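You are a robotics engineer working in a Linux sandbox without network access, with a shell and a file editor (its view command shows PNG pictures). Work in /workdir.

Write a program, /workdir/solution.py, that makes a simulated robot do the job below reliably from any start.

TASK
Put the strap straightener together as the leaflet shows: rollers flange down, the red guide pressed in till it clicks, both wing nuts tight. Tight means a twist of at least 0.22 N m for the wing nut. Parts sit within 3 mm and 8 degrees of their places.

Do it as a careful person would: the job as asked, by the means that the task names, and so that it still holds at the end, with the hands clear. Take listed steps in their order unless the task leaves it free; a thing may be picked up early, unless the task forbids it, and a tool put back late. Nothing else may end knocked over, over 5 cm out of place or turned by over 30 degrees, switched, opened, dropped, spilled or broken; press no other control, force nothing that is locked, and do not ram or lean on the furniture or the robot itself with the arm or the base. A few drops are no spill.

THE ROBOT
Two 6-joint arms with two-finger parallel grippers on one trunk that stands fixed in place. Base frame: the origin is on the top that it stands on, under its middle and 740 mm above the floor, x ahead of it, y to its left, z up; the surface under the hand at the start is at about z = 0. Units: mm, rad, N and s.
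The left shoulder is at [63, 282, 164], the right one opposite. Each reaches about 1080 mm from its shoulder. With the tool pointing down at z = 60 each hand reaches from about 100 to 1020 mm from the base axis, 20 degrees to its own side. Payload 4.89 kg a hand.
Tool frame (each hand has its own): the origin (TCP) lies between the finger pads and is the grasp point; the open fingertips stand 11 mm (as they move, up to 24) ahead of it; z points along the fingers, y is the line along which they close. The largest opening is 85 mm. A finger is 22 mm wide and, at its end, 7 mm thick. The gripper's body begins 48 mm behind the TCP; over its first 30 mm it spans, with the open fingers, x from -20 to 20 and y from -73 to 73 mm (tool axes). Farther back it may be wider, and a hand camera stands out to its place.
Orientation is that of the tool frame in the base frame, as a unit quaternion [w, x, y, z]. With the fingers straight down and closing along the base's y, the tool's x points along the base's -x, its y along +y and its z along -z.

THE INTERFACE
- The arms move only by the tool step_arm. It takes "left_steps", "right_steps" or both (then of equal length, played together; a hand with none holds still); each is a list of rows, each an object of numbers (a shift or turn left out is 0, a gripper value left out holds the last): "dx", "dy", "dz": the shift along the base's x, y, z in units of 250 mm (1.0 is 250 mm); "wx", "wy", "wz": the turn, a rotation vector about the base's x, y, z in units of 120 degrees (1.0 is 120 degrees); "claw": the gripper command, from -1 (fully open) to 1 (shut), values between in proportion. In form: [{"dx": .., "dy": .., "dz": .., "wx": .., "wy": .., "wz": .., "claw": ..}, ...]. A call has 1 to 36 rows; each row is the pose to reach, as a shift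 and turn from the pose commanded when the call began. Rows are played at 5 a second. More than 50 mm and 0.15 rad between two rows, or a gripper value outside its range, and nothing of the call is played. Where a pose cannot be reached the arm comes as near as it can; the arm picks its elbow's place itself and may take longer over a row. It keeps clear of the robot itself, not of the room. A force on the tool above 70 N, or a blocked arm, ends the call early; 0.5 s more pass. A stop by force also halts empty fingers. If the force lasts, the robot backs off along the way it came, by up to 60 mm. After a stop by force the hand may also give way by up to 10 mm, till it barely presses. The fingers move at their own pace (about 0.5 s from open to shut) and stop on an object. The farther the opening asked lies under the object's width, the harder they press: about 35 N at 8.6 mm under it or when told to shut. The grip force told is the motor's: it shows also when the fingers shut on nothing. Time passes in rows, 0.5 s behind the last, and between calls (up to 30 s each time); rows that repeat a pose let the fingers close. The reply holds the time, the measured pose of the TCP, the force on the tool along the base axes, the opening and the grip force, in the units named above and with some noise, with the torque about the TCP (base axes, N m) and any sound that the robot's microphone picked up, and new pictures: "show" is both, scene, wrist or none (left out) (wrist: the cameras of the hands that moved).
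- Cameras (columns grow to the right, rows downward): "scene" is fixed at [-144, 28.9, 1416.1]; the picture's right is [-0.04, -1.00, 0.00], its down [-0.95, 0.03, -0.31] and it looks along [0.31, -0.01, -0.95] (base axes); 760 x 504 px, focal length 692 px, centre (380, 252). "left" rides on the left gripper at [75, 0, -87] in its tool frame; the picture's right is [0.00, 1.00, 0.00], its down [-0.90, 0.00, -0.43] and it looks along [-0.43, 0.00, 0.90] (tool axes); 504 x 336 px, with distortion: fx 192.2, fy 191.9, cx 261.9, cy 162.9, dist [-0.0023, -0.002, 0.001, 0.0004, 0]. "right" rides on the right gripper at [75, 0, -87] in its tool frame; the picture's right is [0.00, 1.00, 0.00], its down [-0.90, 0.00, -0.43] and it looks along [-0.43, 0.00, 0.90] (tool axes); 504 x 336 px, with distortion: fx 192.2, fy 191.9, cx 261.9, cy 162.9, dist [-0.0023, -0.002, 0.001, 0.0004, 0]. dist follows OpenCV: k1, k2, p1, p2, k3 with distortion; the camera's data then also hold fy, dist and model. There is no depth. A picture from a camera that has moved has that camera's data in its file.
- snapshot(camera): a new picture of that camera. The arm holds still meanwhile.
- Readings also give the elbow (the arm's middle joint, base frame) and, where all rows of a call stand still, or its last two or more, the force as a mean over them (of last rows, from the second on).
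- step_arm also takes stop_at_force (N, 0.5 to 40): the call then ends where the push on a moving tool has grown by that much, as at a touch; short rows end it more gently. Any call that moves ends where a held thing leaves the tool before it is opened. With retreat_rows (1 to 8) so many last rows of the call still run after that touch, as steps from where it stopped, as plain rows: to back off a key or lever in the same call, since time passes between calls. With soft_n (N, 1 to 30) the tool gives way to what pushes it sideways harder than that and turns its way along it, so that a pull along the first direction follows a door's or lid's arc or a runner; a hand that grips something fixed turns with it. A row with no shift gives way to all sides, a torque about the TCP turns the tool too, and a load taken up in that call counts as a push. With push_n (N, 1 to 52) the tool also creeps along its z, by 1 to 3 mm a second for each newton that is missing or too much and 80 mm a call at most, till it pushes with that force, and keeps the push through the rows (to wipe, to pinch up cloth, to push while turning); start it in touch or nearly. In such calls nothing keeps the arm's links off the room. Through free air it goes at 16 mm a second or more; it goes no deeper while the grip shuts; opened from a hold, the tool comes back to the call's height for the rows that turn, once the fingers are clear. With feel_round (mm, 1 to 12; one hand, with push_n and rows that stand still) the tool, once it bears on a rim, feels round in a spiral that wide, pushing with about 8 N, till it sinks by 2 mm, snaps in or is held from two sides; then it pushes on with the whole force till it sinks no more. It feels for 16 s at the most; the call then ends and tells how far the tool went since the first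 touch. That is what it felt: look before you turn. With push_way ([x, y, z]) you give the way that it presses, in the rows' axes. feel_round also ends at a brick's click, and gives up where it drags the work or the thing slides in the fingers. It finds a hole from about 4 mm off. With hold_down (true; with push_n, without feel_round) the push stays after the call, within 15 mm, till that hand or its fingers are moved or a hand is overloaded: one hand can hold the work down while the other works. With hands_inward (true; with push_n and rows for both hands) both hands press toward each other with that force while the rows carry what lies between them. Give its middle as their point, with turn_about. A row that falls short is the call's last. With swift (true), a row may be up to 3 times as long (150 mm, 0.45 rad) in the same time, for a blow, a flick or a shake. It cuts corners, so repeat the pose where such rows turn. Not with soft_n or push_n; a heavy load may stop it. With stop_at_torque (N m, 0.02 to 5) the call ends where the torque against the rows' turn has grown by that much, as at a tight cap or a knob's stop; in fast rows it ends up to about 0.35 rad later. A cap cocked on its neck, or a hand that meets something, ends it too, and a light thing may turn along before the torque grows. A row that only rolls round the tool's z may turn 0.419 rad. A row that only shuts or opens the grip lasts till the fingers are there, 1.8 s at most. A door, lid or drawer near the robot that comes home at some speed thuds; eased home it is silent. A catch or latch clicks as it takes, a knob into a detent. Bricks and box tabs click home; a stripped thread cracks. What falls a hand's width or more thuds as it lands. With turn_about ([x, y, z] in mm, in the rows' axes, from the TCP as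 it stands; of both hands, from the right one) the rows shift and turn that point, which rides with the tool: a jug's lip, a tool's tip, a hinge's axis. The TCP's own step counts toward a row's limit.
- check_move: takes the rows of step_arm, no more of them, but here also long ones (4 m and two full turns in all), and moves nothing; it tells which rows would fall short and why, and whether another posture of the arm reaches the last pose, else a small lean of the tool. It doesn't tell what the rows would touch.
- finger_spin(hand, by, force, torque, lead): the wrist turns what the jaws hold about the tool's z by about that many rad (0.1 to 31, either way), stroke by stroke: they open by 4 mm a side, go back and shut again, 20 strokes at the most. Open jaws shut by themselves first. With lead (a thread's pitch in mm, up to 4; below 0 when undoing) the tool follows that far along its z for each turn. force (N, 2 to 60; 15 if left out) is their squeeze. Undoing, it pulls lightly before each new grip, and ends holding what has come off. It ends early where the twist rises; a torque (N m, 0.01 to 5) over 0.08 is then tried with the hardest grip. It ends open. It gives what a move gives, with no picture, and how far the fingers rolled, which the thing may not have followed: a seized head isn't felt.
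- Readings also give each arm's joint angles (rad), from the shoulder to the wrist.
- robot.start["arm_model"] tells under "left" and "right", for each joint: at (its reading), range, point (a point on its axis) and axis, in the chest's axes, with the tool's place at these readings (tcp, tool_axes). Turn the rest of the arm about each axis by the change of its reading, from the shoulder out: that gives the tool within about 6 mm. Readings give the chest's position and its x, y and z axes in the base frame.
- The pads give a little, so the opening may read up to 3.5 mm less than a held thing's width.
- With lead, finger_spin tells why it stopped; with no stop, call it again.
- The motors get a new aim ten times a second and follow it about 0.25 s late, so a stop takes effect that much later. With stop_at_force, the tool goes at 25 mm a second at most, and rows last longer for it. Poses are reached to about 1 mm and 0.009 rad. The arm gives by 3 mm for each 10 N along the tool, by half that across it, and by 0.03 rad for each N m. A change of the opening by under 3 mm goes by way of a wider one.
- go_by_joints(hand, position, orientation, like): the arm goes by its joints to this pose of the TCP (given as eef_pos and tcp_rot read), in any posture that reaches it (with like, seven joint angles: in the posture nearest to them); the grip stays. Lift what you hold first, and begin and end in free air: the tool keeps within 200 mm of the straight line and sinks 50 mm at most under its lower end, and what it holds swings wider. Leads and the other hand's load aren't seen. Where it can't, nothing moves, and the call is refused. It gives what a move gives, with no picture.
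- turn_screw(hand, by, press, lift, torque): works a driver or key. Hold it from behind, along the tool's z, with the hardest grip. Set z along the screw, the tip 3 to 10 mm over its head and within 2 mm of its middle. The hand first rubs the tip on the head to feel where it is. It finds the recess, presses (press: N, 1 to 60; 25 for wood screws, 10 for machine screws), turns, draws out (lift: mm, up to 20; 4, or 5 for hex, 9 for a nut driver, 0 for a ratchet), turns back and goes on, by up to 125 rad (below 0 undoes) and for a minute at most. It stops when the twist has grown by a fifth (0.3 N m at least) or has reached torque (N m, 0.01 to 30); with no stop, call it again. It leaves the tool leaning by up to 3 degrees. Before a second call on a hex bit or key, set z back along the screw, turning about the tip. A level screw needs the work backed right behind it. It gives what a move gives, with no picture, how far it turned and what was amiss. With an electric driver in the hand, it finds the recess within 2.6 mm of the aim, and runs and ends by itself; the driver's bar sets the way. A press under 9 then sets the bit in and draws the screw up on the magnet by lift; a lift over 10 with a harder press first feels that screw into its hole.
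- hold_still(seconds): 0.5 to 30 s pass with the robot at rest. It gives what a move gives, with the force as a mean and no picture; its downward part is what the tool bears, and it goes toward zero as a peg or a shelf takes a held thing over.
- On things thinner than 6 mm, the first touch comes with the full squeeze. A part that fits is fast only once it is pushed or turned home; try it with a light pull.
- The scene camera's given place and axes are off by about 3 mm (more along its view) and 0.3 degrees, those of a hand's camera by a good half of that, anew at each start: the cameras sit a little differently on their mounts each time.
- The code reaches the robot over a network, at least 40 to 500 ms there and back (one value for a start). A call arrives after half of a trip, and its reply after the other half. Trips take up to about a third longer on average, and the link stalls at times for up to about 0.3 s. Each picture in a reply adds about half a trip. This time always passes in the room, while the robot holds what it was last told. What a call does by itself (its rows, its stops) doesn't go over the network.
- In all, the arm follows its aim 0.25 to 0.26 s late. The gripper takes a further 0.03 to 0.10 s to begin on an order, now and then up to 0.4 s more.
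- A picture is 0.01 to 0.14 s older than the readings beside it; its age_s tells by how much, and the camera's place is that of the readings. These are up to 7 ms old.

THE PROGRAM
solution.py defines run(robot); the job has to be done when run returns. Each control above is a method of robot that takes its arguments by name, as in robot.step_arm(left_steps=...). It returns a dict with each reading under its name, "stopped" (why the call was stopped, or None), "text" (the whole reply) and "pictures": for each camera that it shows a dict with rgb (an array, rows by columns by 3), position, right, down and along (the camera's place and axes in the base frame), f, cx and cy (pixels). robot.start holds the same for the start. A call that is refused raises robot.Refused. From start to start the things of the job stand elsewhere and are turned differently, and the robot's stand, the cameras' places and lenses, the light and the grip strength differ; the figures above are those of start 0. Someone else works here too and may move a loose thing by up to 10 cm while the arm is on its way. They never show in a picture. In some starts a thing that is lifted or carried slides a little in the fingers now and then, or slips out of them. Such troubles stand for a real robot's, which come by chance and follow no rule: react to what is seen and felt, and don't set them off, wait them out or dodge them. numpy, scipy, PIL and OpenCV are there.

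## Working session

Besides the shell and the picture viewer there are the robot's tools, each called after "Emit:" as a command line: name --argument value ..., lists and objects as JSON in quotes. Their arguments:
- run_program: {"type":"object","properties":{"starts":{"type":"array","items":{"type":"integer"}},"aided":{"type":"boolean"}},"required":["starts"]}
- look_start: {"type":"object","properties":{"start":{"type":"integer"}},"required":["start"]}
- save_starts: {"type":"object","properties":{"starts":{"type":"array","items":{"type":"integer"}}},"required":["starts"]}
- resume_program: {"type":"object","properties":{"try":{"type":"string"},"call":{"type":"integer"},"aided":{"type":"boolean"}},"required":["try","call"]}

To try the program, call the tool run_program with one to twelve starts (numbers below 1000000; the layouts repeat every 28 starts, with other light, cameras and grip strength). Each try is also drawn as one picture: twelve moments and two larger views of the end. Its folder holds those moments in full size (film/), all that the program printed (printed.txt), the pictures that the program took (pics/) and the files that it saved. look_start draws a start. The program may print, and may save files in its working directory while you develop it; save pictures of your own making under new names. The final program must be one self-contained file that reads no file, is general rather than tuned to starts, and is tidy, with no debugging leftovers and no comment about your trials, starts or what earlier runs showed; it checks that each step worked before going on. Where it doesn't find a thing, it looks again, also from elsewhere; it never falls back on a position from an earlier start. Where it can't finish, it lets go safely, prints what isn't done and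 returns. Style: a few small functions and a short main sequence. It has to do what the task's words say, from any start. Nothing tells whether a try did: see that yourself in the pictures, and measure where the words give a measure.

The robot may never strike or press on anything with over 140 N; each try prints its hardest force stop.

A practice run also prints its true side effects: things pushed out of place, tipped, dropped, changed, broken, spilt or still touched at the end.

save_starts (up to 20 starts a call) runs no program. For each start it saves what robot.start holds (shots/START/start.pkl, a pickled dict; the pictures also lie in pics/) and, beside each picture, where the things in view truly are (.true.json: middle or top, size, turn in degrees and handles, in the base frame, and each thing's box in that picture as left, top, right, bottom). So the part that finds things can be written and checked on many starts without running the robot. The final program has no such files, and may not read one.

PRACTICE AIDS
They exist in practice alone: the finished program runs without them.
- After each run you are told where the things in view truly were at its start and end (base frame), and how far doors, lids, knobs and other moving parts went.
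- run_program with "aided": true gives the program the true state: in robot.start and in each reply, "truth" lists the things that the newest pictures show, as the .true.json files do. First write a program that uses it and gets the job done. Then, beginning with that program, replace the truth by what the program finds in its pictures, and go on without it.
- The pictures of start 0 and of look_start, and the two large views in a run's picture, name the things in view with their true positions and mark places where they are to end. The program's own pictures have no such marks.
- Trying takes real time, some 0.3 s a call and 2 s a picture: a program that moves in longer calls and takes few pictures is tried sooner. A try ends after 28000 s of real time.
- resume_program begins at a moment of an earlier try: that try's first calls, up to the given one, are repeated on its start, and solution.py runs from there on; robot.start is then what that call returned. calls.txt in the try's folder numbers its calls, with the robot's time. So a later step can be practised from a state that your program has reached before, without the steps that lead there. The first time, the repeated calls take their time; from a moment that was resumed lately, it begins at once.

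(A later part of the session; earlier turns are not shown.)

View /workdir/v/a.png

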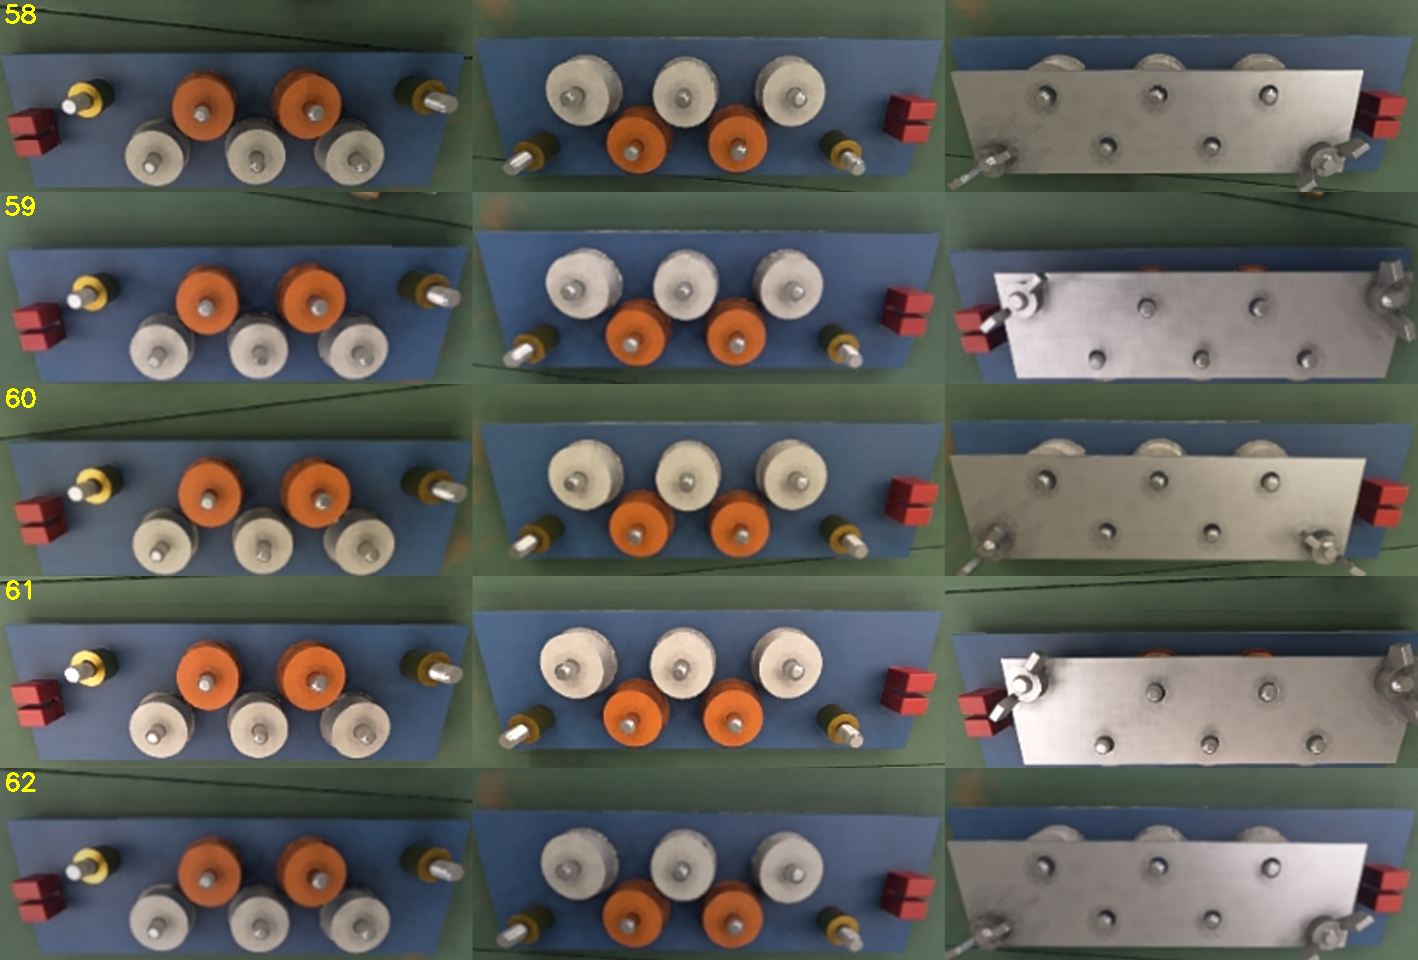

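View /workdir/v/b.png

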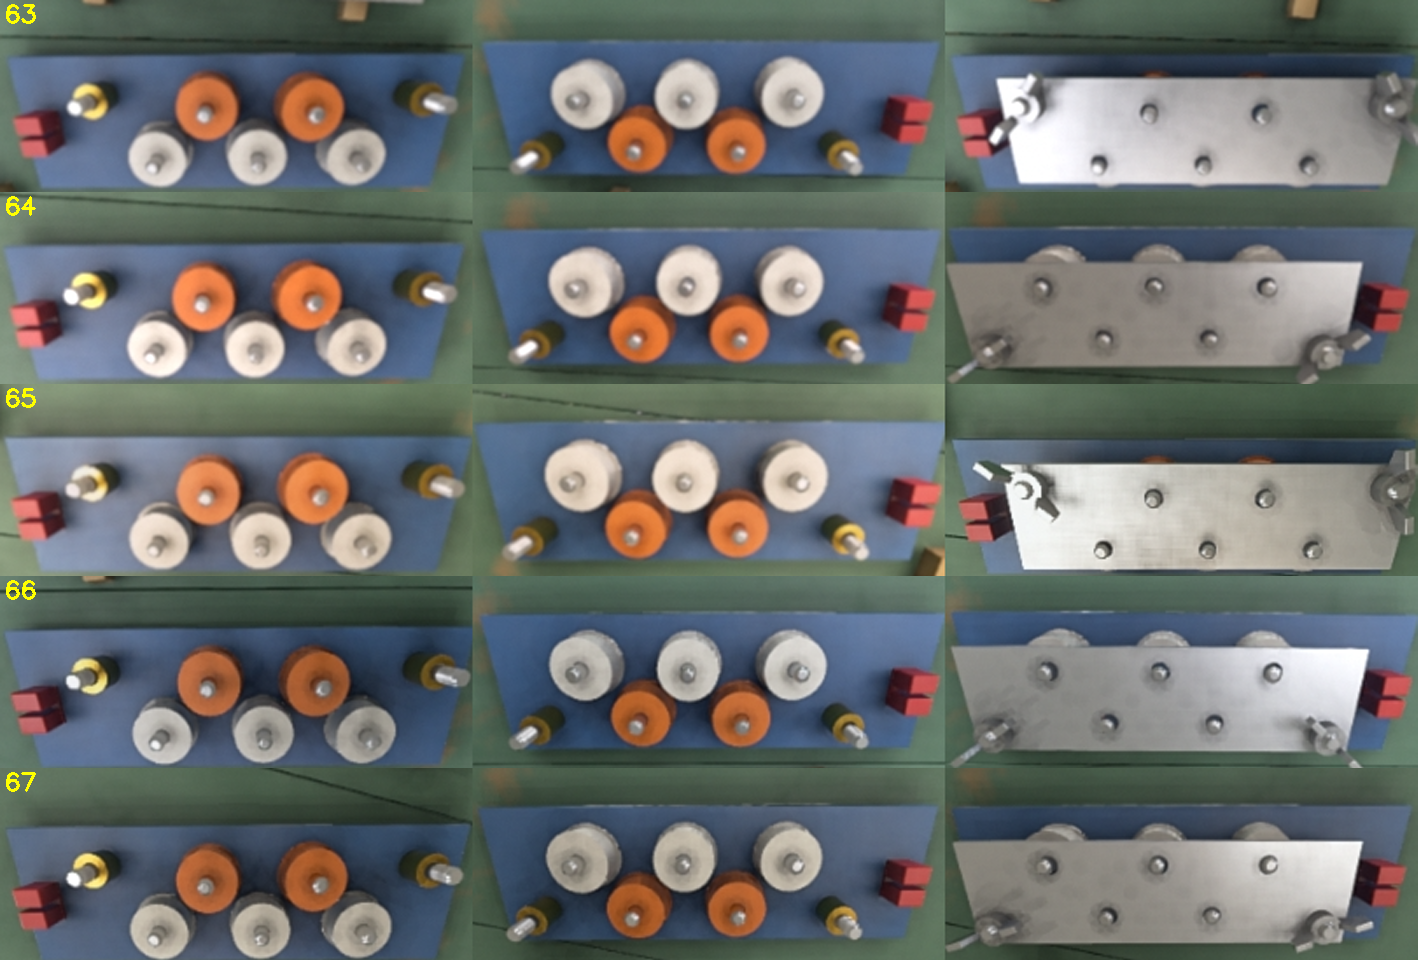

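```bash
cd /workdir && cmp solution.py validated_033.py && echo same && wc -l solution.py && python -m py_compile solution.py && ls; grep -n -i -E "open\(|imwrite|imread|truth|pickle|debug|start [0-9]" solution.py
```

```text
same
1262 solution.py
__pycache__
ba0.py
collect.py
ds.py
ev
final.py
geo.py
groups_a.pkl
groups_b.pkl
lg
lib0.py
mk
mont.py
mounts.pkl
off.py
pics
rb.py
runs
shots
sm
solution.py
src
src_025
src_026
src_029
src_031
src_032
src_033
start0
sub.py
t1.py
t10.py
t11.py
t12.py
t13.py
t14.py
t15.py
t16.py
t17.py
t18.py
t19.py
t2.py
t20.py
t21.py
t22.py
t23.py
t24.py
t25.py
t26.py
t27.py
t28.py
t3.py
t30.py
t31.py
t32.py
t33.py
t34.py
t35.py
t36.py
t37.py
t38.py
t39.py
t4.py
t40.py
t41.py
t42.py
t43.py
t44.py
t45.py
t46.py
t47.py
t48.py
t5.py
t50.py
t51.py
t52.py
t53.py
t54.py
t55.py
t6.py
t7.py
t8.py
t9.py
tr.py
v
validated_033.py
```

```bash
cd /workdir && sed -n 1,420p solution.py
```

```text
"""Assembles the strap straightener.

A pose is [x, y, z, yaw, tilt] in the robot's base frame: a turn about the vertical, then one about the
line along which the fingers close.  Lengths are in mm.
"""
from contextlib import contextmanager
from copy import copy
from dataclasses import dataclass, replace
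from functools import lru_cache
from itertools import chain, product

import cv2
import numpy as np
from scipy.optimize import minimize
from scipy.spatial.transform import Rotation

QUARTER = np.pi / 2
DECK = 18                       # height of the base and of the axles' holder
TOP = 46                        # height of the mounted cover
LEDGES = DECK, 39, TOP, 53      # heights of the base, and of the rollers, the cover and the axles on it


class Trouble(Exception):
    """A step did not work."""


# ---------------------------------------------------------------- the kit

def disc(radius, bottom, top, x=0, y=0):
    return x, y, 0, 0, radius, bottom, top


def block(length, width, bottom, top, x=0, y=0):
    return x, y, length / 2, width / 2, 0, bottom, top


@dataclass(eq=False)
class Kind:
    """A part, described about its middle."""
    name: str
    colour: str
    solids: list            # discs and blocks
    rests: list = ()        # height, tilt and spin in which it can lie; the first is upright
    grips: dict = None      # spin -> width between the fingers
    bite: float = 0         # height of the fingertips on the part
    turns: int = 24         # number of yaws in which it is alike
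    holes: list = ()
    faces: list = None      # the upward faces of a polished part


@dataclass(eq=False)
class Thing:
    kind: Kind
    pose: np.ndarray
    spin: float = 0         # turn about its own z
    floor: float = 0        # height of what it lies on
    score: float = 0
    leans: bool = False     # against something, in none of its rests

    @property
    def upright(self):
        return abs(self.pose[4]) < 0.6

    @property
    def lying(self):
        return abs(np.sin(self.pose[4])) > 0.56

    @property
    def faces(self):
        """Polished sides mirror their surroundings.  Only brass that mirrors the table keeps its colour."""
        return self.kind.faces if self.upright and (self.floor or self.kind.colour != 'brass') else None

    @property
    def outline(self):
        return to_world(self.pose, corners(tuple(self.kind.solids)).reshape(-1, 3), self.spin)


@dataclass(eq=False)
class Seat:
    kind: Kind
    at: tuple               # the part's middle, from the middle hole of the base
    depth: float            # how far the part sinks on its way in
    least: float = 0.3      # the match that a part shows when it is home
    ends_step: bool = False
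    started: bool = False   # the part is here, but is not known to be fast
    filled: bool = False

    def on(self, base):
        """The part as it sits here."""
        return Thing(self.kind, np.r_[to_world(base.pose, self.at), base.pose[3:]], floor=DECK)

    def holds(self, part, base):
        """Whether the part is seen to be here.  A nut may be anywhere along its stud."""
        off = (self.on(base).pose - part.pose)[:3] * [1, 1, 0.7 * (self.kind is not NUT)]
        return part.score > self.least and not part.lying and np.linalg.norm(off) < 3.5


PINS = [(-56, 0), (-28, 27), (0, 0), (28, 27), (56, 0)]
STUDS = [(-88, 32.5), (88, 32.5)]
BASE = Kind('base', 'blue', [block(255, 80, 0, 18, -12.5, 13.5)], [(0, 0, 0)], turns=1,
            holes=[disc(4.2, 18, 18, *p) for p in PINS] + [block(8.7, 15.5, 18, 18, -124, 13.5)])
POSTS = Kind('studs', 'grey', [disc(4, 18, 60, *p) for p in STUDS])
FEET = Kind('robot', 'grey', [disc(55, 0, 900), disc(85, 0, 240, 60, 420), disc(85, 0, 240, 60, -420)])
AXLE = Kind('axle', 'grey', [disc(4, -23, 23)], [(10, 0, 0), (4, QUARTER, 0), (23, 0, 0)], {0: 8}, 2,
            faces=[disc(3.8, 22, 23)])
ORANGE, WHITE = (Kind(name, colour, [disc(16, -10.5, 10.5), disc(17.8, -10.5, -8)],
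                      [(10.5, 0, 0), (16.7, QUARTER + 0.1, 0), (10.5, np.pi, 0)], {0: 32}, -2.5,
                      holes=[disc(4.3, z, z) for z in (10.5, -10.5)])
                 for name, colour in (('orange roller', 'orange'), ('white roller', 'grey')))
SPACER = Kind('spacer', 'brass', [disc(8, -11, 11)], [(11, 0, 0), (8, QUARTER, 0)], {0: 16}, -3,
              holes=[disc(4.3, z, z) for z in (11, -11)], faces=[disc(8, 11, 11)])
GUIDE = Kind('guide', 'red', [block(14, 22, -7, 5), block(7.5, 14, -16.5, -7), *(block(14, 10, 5, 16, 0, y) for y in (6, -6))],
             [(16.5, 0, 0), (7, QUARTER, 0), (11, QUARTER, QUARTER)], {0: 22, QUARTER: 14}, -1.5, 2,
             holes=[block(13, 2, 16, 16)])
COVER = Kind('cover', 'grey', [block(204, 55, -3, 3)], [(17, 0, 0), (3, 0, 0)], {0: 55, np.pi: 55}, -9, 1,
             holes=[disc(4.5, 3, 3, u, v - 16) for u, v in PINS + STUDS])
WINGS = [block(3.5, *size, 0, y * side) for *size, y in ((6, -4, 4, 10), (9.5, 1, 9, 14.2)) for side in (1, -1)]
NUT = Kind('wing nut', 'grey', [disc(7.5, -10, 0), *WINGS],
           [(10, 0, 0), (7.5, QUARTER, 0.3), (7.5, QUARTER, -0.3), (6.5, 2.1, 0), (12, QUARTER / 2, QUARTER), (9.5, np.pi, 0)],
           {0: 38, QUARTER: 15}, -8, 2, holes=[disc(4, z, z) for z in (0, -10)],
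           faces=[disc(7.5, 0, 0), block(3.5, 7, 10, 10, 0, 15.5), block(3.5, 7, 10, 10, 0, -15.5)])
NUT_SHAPE = replace(NUT, colour=None)       # against the cover, only its outline shows
SPUN_NUT = Kind('wing nut', 'grey', [disc(20, -18, 2)])     # screwed down, with its wings at any angle
PEGS = Kind('axles and studs', 'grey', [disc(5, TOP, 53, *p) for p in PINS] + [disc(5, TOP, 60, *p) for p in STUDS])
PARTS = [NUT, COVER, GUIDE, SPACER, ORANGE, WHITE, AXLE]    # from the top down


def leaflet():
    """The seats in the order of the leaflet."""
    steps = ([Seat(AXLE, (u, v, 30), 11) for u, v in PINS],
             [Seat(ORANGE if v else WHITE, (u, v, 28.5), 35) for u, v in PINS],
             [Seat(SPACER, (u, v, 29), 42, 0.1) for u, v in STUDS] + [Seat(GUIDE, (-124, 13.5, 25), 9.5)],
             [Seat(COVER, (0, 16, 43), 20)],
             [Seat(NUT, (u, v, 64), 6) for u, v in STUDS])
    return [replace(seat, ends_step=seat is step[-1]) for step in steps for seat in step]


# ---------------------------------------------------------------- geometry

def wrap(angle):
    return (angle + np.pi) % (2 * np.pi) - np.pi


def axes(pose, spin=0):
    """The axes of a part or a hand as columns; a hand's z points back along its fingers."""
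    c, s, ct, st = np.cos(pose[3]), np.sin(pose[3]), np.cos(pose[4]), np.sin(pose[4])
    result = np.array([[c * ct, -s, -c * st], [s * ct, c, -s * st], [st, 0, ct]])
    return result @ axes([0, 0, 0, spin, 0]) if spin else result


def to_world(pose, points, spin=0):
    return pose[:3] + np.asarray(points) @ axes(pose, spin).T


def to_local(pose, points, spin=0):
    return (points - pose[:3]) @ axes(pose, spin)


def raised(pose, height):
    return pose + [0, 0, height, 0, 0]


def backed(pose, distance):
    """The hand's pose, drawn back along its fingers."""
    return np.r_[to_world(pose, [0, 0, distance]), pose[3:]]


@lru_cache(None)
def corners(solids):
    """Points round the lower and upper edge of each solid."""
    angle = (np.arange(20) + 0.5) * np.pi / 10
    way = np.c_[np.cos(angle), np.sin(angle)]
    return np.array([[(*point, z) for point in [x, y] + np.sign(way) * [dx, dy] + radius * way for z in ends]
                     for x, y, dx, dy, radius, *ends in solids])


def gap(thing, points):
    """The distance from each point to the thing."""
    p = to_local(thing.pose, points, thing.spin)[..., None, :]
    s = np.array(thing.kind.solids)
    sideways = np.linalg.norm(np.maximum(abs(p[..., :2] - s[:, :2]) - s[:, 2:4], 0), axis=-1) - s[:, 4]
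    return np.maximum(sideways, np.maximum(s[:, 5] - p[..., 2], p[..., 2] - s[:, 6])).min(-1)


def finger_reach(opening):
    return np.interp(opening, [20, 30, 45, 60, 85], [24.3, 23.7, 21.9, 19, 10.9])


def fingertips(pose, opening):
    return to_world(pose, [(0, side * opening / 2, -finger_reach(opening)) for side in (1, -1)])


def hand_points(opening):
    """Points on the fingers, the gripper's body, its camera and the wrist, in the hand's axes."""
    inside = [(up, back) for up in range(0, 45, 11) for back in (0, 7.5)]
    half = [(x, opening / 2 + back, up - finger_reach(opening)) for x in (-11, -4, 4, 11)
            for up, back in (*inside, (31, 16), (40, 25), (48, 33), (60, 42))]
    half += product((-21, 21), np.linspace(6, 66 + opening / 8, 6), (48, 78))
    half += [(x, y, z) for y in (8, 23) for x, z in ((-98, 76), (-75, 86), (-108, 100), (-90, 125))]
    half += [(r * np.cos(a), r * np.sin(a), z) for a in np.linspace(0.3, 2.84, 5)
             for r, z in ((48, 100), (52, 150), (62, 220))]
    return np.vstack([half, np.array(half) * [1, -1, 1]])


def with_margin(hand):
    """The hand's points, moved outward and up or down by a margin that grows behind the fingers."""
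    share = np.clip(hand[:, 2:] / 48, 0, 1)
    outward = hand * [1, 1, 0] / np.linalg.norm(hand[:, :2], axis=1, keepdims=True)
    return np.array([hand + share * (30 * outward + [0, 0, up]) for up in (-25, 0, 25)])

# ---------------------------------------------------------------- the arms

TRAVEL, CARRY = 200, 125    # height of the tool when empty and when it holds a part


class Arm:
    def __init__(self, robot, name):
        self.robot, self.name = robot, name
        self.side = 1 if name == 'left' else -1
        self.foot = np.array(robot.start['arm_model'][name]['point'][0][:2])
        self.mount = np.zeros(3)    # correction of the camera's place, in the hand's axes
        self.calibrated = self.parked = False
        self.read(robot.start)

    def read(self, reply):
        w, x, y, z = reply[self.name + '_tcp_rot']
        joints = reply[self.name + '_joint angles']
        self.axes = Rotation.from_quat([x, y, z, w]).as_matrix() * [-1, 1, -1]
        self.bearing = -self.side * joints[0]
        wound = self.side * (joints[6] - joints[0])
        yaw = wound + wrap(np.arctan2(-self.axes[0, 1], self.axes[1, 1]) - wound)
        self.pose = np.r_[reply[self.name + '_eef_pos'], yaw, np.arctan2(self.axes[2, 0], self.axes[2, 2])]
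        self.opening = reply[self.name + '_width']
        return reply

    def step(self, rows, **options):
        return self.read(self.robot.step_arm(**{self.name + '_steps': rows}, **options))

    def rows(self, poses):
        turns = Rotation.from_matrix([axes(p) @ self.axes.T for p in poses]).as_rotvec()
        for before, turn in zip(turns, turns[1:]):
            if np.linalg.norm(turn - before) > np.pi:   # the turn goes on beyond half a circle
                turn *= 1 - 2 * np.pi / np.linalg.norm(turn)
        rows = np.hstack([(np.array(poses)[:, :3] - self.pose[:3]) / 250, turns / np.radians(120)])
        return [dict(zip(('dx', 'dy', 'dz', 'wx', 'wy', 'wz'), row)) for row in rows.tolist()]

    def path(self, waypoints, stride=40, coarseness=1):
        poses = [self.pose]
        for end in waypoints:
            change = (end - poses[-1]) / coarseness
            count = int(max(np.linalg.norm(change[:3]) / stride, np.linalg.norm(change[3:]) / 0.125)) + 1
            poses += list(np.linspace(poses[-1], end, count + 1)[1:])
        return poses[1:]

    def can(self, waypoints):
        rows = self.rows(self.path(waypoints, coarseness=len(self.path(waypoints)) // 30 + 2))
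        try:
            return 'every row is in reach' in self.robot.check_move(**{self.name + '_steps': rows})['text']
        except self.robot.Refused:
            return False

    def go(self, *waypoints, stride=40, exact=False, slack=0, **options):
        """Moves through the waypoints and eases into the last one.  Tells if it was stopped within slack of that."""
        *poses, last = [self.pose] + self.path(waypoints, stride)
        back = poses[-1] - last
        size = np.linalg.norm(back[:3]) + 1e-6
        tail = ((.5, 12), (.3, 3), (.2, .8), (.15, .45), (.1, .3), (.05, .15), (0, 0)) if exact else ((.3, 10), (0, 0))
        poses = poses[1:] + [last + back * min(share, left / size) for share, left in tail]
        for first in range(0, len(poses), 36):
            batch = poses[first:first + 36]
            reply = self.step(self.rows(batch), **options)
            if reply['stopped'] and np.linalg.norm(self.pose[:3] - last[:3]) < slack:
                return True
            if reply['stopped'] or np.linalg.norm(self.pose[:3] - batch[-1][:3]) > 12:
                raise Trouble(reply['stopped'] or 'the arm fell short')
        return False

    def settle(self, pose, within):
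        """Goes to a pose nearby and corrects the last millimetres."""
        for _ in range(4):
            self.go(pose, stride=20, exact=True)
            error = pose - self.pose
            if np.linalg.norm(error[:2]) < within and abs(error[2]) < 2.5 and np.linalg.norm(error[3:]) < within / 100:
                return

    def above(self, height):
        """The pose at this height: straight up or, where the arm is in its own way, back along the fingers."""
        lift = max(0, height - self.pose[2])
        way = [raised(self.pose, lift * share) for share in (0.1, 0.3, 1)]
        straight = lift < 5 or abs(self.pose[4]) < 0.15 or self.can(way)
        return way[-1] if straight else backed(self.pose, lift / np.cos(self.pose[4]))

    def rise(self, height):
        """Goes up, slowly at first."""
        way = self.above(max(self.pose[2] + 28, height)) - self.pose
        self.go(*(self.pose + way * lift / way[2] for lift in (7, 16, way[2])), stride=30)

    def grip(self, opening):
        """Sets the fingers and gives the opening that they end at."""
        self.step([{'claw': float(np.clip(1 - opening / 42.5, -1, 1))}])
        return self.opening

    def roll(self, yaw, opening, pace, **options):
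        """Sets the fingers, then rolls the upright hand to this yaw.  Tells if a rising torque stopped it."""
        angles = np.linspace(0, yaw - self.pose[3], int(abs(yaw - self.pose[3]) / pace) + 2)
        rows = [dict(zip(('wx', 'wy', 'wz'), (self.axes[:, 2] * angle / np.radians(120)).tolist())) for angle in angles]
        stopped = self.step([{'claw': 1 - opening / 42.5}] * 2 + rows, **options)['stopped']
        if stopped and 'torque grew' not in stopped:
            raise Trouble(stopped)
        return bool(stopped)

    def twist(self):
        """The torque with which the hand is screwing something down."""
        return np.median([self.robot.hold_still(seconds=0.5)[self.name + '_torque'][2] for _ in range(3)])

    def press(self, force, radius):
        """Presses down, feeling round for a hole.  Gives what was felt and heard."""
        reply = self.step([{'dx': 0}] * 4, push_n=force, feel_round=radius, push_way=[0, 0, -1])
        if 'left the tool' in reply['text']:
            raise Trouble(reply['stopped'])
        return reply['text']

    def wrist(self, pose):
        """The distance from the arm's foot to the wrist, and the arm's bearing, at this pose."""
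        x, y = to_world(pose, [0, 0, 242])[:2] - self.foot
        radius = np.hypot(x, y)
        return radius, np.arctan2(y, x) + self.side * np.arcsin(min(1, 134 / radius))

    def unwound(self, pose):
        """The same pose with the yaw that the last joint can take."""
        bearing = self.wrist(pose)[1]
        return np.r_[pose[:3], bearing + wrap(pose[3] - bearing), pose[4]]

    def strain(self, pose):
        """How awkward the pose is for this arm."""
        radius, bearing = self.wrist(pose)
        height = pose[2] + 242 * np.cos(pose[4]) - max(0, np.linalg.norm(pose[:2] - self.foot) - radius) / 2
        return ((max(0, 310 - radius) / 25) ** 2 + (max(0, radius - 780) / 30) ** 2
                + (max(0, 190 - height) / 10) ** 2 + 30 * pose[4] ** 2
                + 40 * max(0, abs(wrap(pose[3] - bearing)) - 2.3) ** 2 + 0.2 * abs(wrap(pose[3] - bearing)))

    def ring(self, bearing, radius, height):
        """The pose of the arm stretched out by this radius at this bearing."""
        c, s = np.cos(bearing), np.sin(bearing)
        return np.r_[self.foot + radius * np.array([c, s]) + 134 * self.side * np.array([s, -c]), height, bearing, 0]

    def route(self, poses, height):
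        """Waypoints up, over and on through the poses, or None if they are out of reach."""
        turn = self.unwound(poses[-1]) - poses[-1]
        poses = [pose + turn for pose in poses]
        up, over = self.above(height), raised(poses[0], max(0, height - poses[0][2]))
        if np.linalg.norm(over - up) < 40 and np.linalg.norm(over[3:] - up[3:]) < 0.3:
            return poses if self.can(poses) else None
        bend = self.ring((self.bearing + self.wrist(over)[1]) / 2, 330, max(up[2], over[2]))
        bend[3:] = (up[3:] + over[3:]) / 2
        return next((way for way in ([up, over, *poses], [up, bend, over, *poses]) if self.can(way)), None)

    def travel(self, poses, height=TRAVEL):
        way = self.route(poses, height)
        if way is None:
            raise Trouble('out of reach')
        self.go(*way)

    def swing(self, bearing):
        return [self.ring(b, 200, 715) for b in np.linspace(self.bearing, bearing, 7)]

    def park(self):
        """Stands the arm upright and turns its shoulder away from the work."""
        if not self.parked:
            self.travel([self.ring(-0.3 * self.side, 330, 400)])
            self.go(*self.swing(-2.1 * self.side))
            self.parked = True

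    def unpark(self):
        if self.parked:
            self.go(*self.swing(-0.3 * self.side), self.ring(-0.3 * self.side, 330, 400))
            self.parked = False



# ---------------------------------------------------------------- seeing

TINTS = {   # log(red / green) and log(blue / green), with the picture balanced on the table
    'table': [(-0.2, -0.24)], 'grey': [(0.02, -0.11)], 'blue': [(-0.24, 0.18)], 'wood': [(0.2, -0.4), (0.03, -0.34)],
    'orange': [(0.52, -0.5), (0.6, -0.9)], 'red': [(0.9, -0.15)], 'brass': [(0.15, -0.72), (0.05, -1.2), (0.3, -1.1)]}


def colour_maps(rgb):
    """For each colour, how much each pixel is of it, from 0 to 1."""
    rgb = rgb.astype(np.float32) + 4
    tint = np.log(rgb[..., ::2] / rgb[..., 1:2])
    off = np.linalg.norm(tint - TINTS['table'][0], axis=-1)
    table = off <= max(0.13, np.percentile(off, 1))
    tint += TINTS['table'][0] - np.median(tint[table], axis=0)
    light = rgb.max(-1) / np.median(rgb[..., 1][table])
    lit = np.clip(5 * (light - 0.3), 0, 1)
    away = {name: np.min([np.linalg.norm(tint - np.float32(t), axis=-1) for t in tints], axis=0)
            for name, tints in TINTS.items()}
    around = cv2.morphologyEx(light, cv2.MORPH_CLOSE, np.ones((21, 21)))
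    maps = {'hole': np.clip(2.8 * (0.92 - light / around), 0, 1)}
    for name, own in away.items():
        other = np.min([d for n, d in away.items() if n != name], axis=0)
        maps[name] = np.clip(0.5 + (other - own) / (other + own), 0, 1) * (lit if name == 'grey' else 1)
    # Against the table, a blurred edge lies where a part's redness has dropped to a half.
    redness = np.maximum(rgb[..., 1] * (np.exp(tint[..., 0] - TINTS['table'][0][0]) - 1), 0)
    share = redness / (cv2.dilate(redness, np.ones((5, 5))) + 1)
    rim = cv2.dilate(np.uint8(maps['table'] > 0.7), np.ones((5, 5))) > 0
    for name in ('grey', 'orange', 'red', 'brass'):
        maps[name] = np.where(rim, share * cv2.dilate(maps[name], np.ones((3, 3))), maps[name])
    return maps


class View:
    """A picture from a hand's camera."""

    def __init__(self, picture, arm):
        self.arm, self.hand_axes, self.place = arm, arm.axes, np.array(picture['position'])
        self.axes = np.array([picture[k] for k in ('right', 'down', 'along')]).T
        self.lens = np.array([[picture['f'], 0, picture['cx']], [0, picture.get('fy', picture['f']), picture['cy']], [0, 0, 1]])
        rgb = cv2.undistort(picture['rgb'], self.lens, np.array(picture.get('dist', [0.0] * 5)))
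```

```bash
cd /workdir && ls runs | tail -15; for d in $(ls -d runs/*033*/ runs/*033*/*/ 2>/dev/null); do if [ -f $d/printed.txt ]; then echo "== $d"; cat $d/printed.txt | cut -c1-200 | head -20; fi; done
```

```text
032_start53
032_start54
032_start55
032_start56
032_start57
033_start58
033_start59
033_start60
033_start61
033_start62
033_start63
033_start64
033_start65
033_start66
033_start67
== runs/033_start58/
The straightener is put together.
== runs/033_start59/
stopped in row 9 (left hand): the held thing left the tool; the commanded pose is now the measured one
stopped in row 6 (left hand): the held thing left the tool; the commanded pose is now the measured one
The straightener is put together.
== runs/033_start60/
the part has gone
The straightener is put together.
== runs/033_start61/
The straightener is put together.
== runs/033_start62/
The straightener is put together.
== runs/033_start63/
The straightener is put together.
== runs/033_start64/
The straightener is put together.
== runs/033_start65/
the part does not go in
The straightener is put together.
== runs/033_start66/
The straightener is put together.
== runs/033_start67/
The straightener is put together.
```

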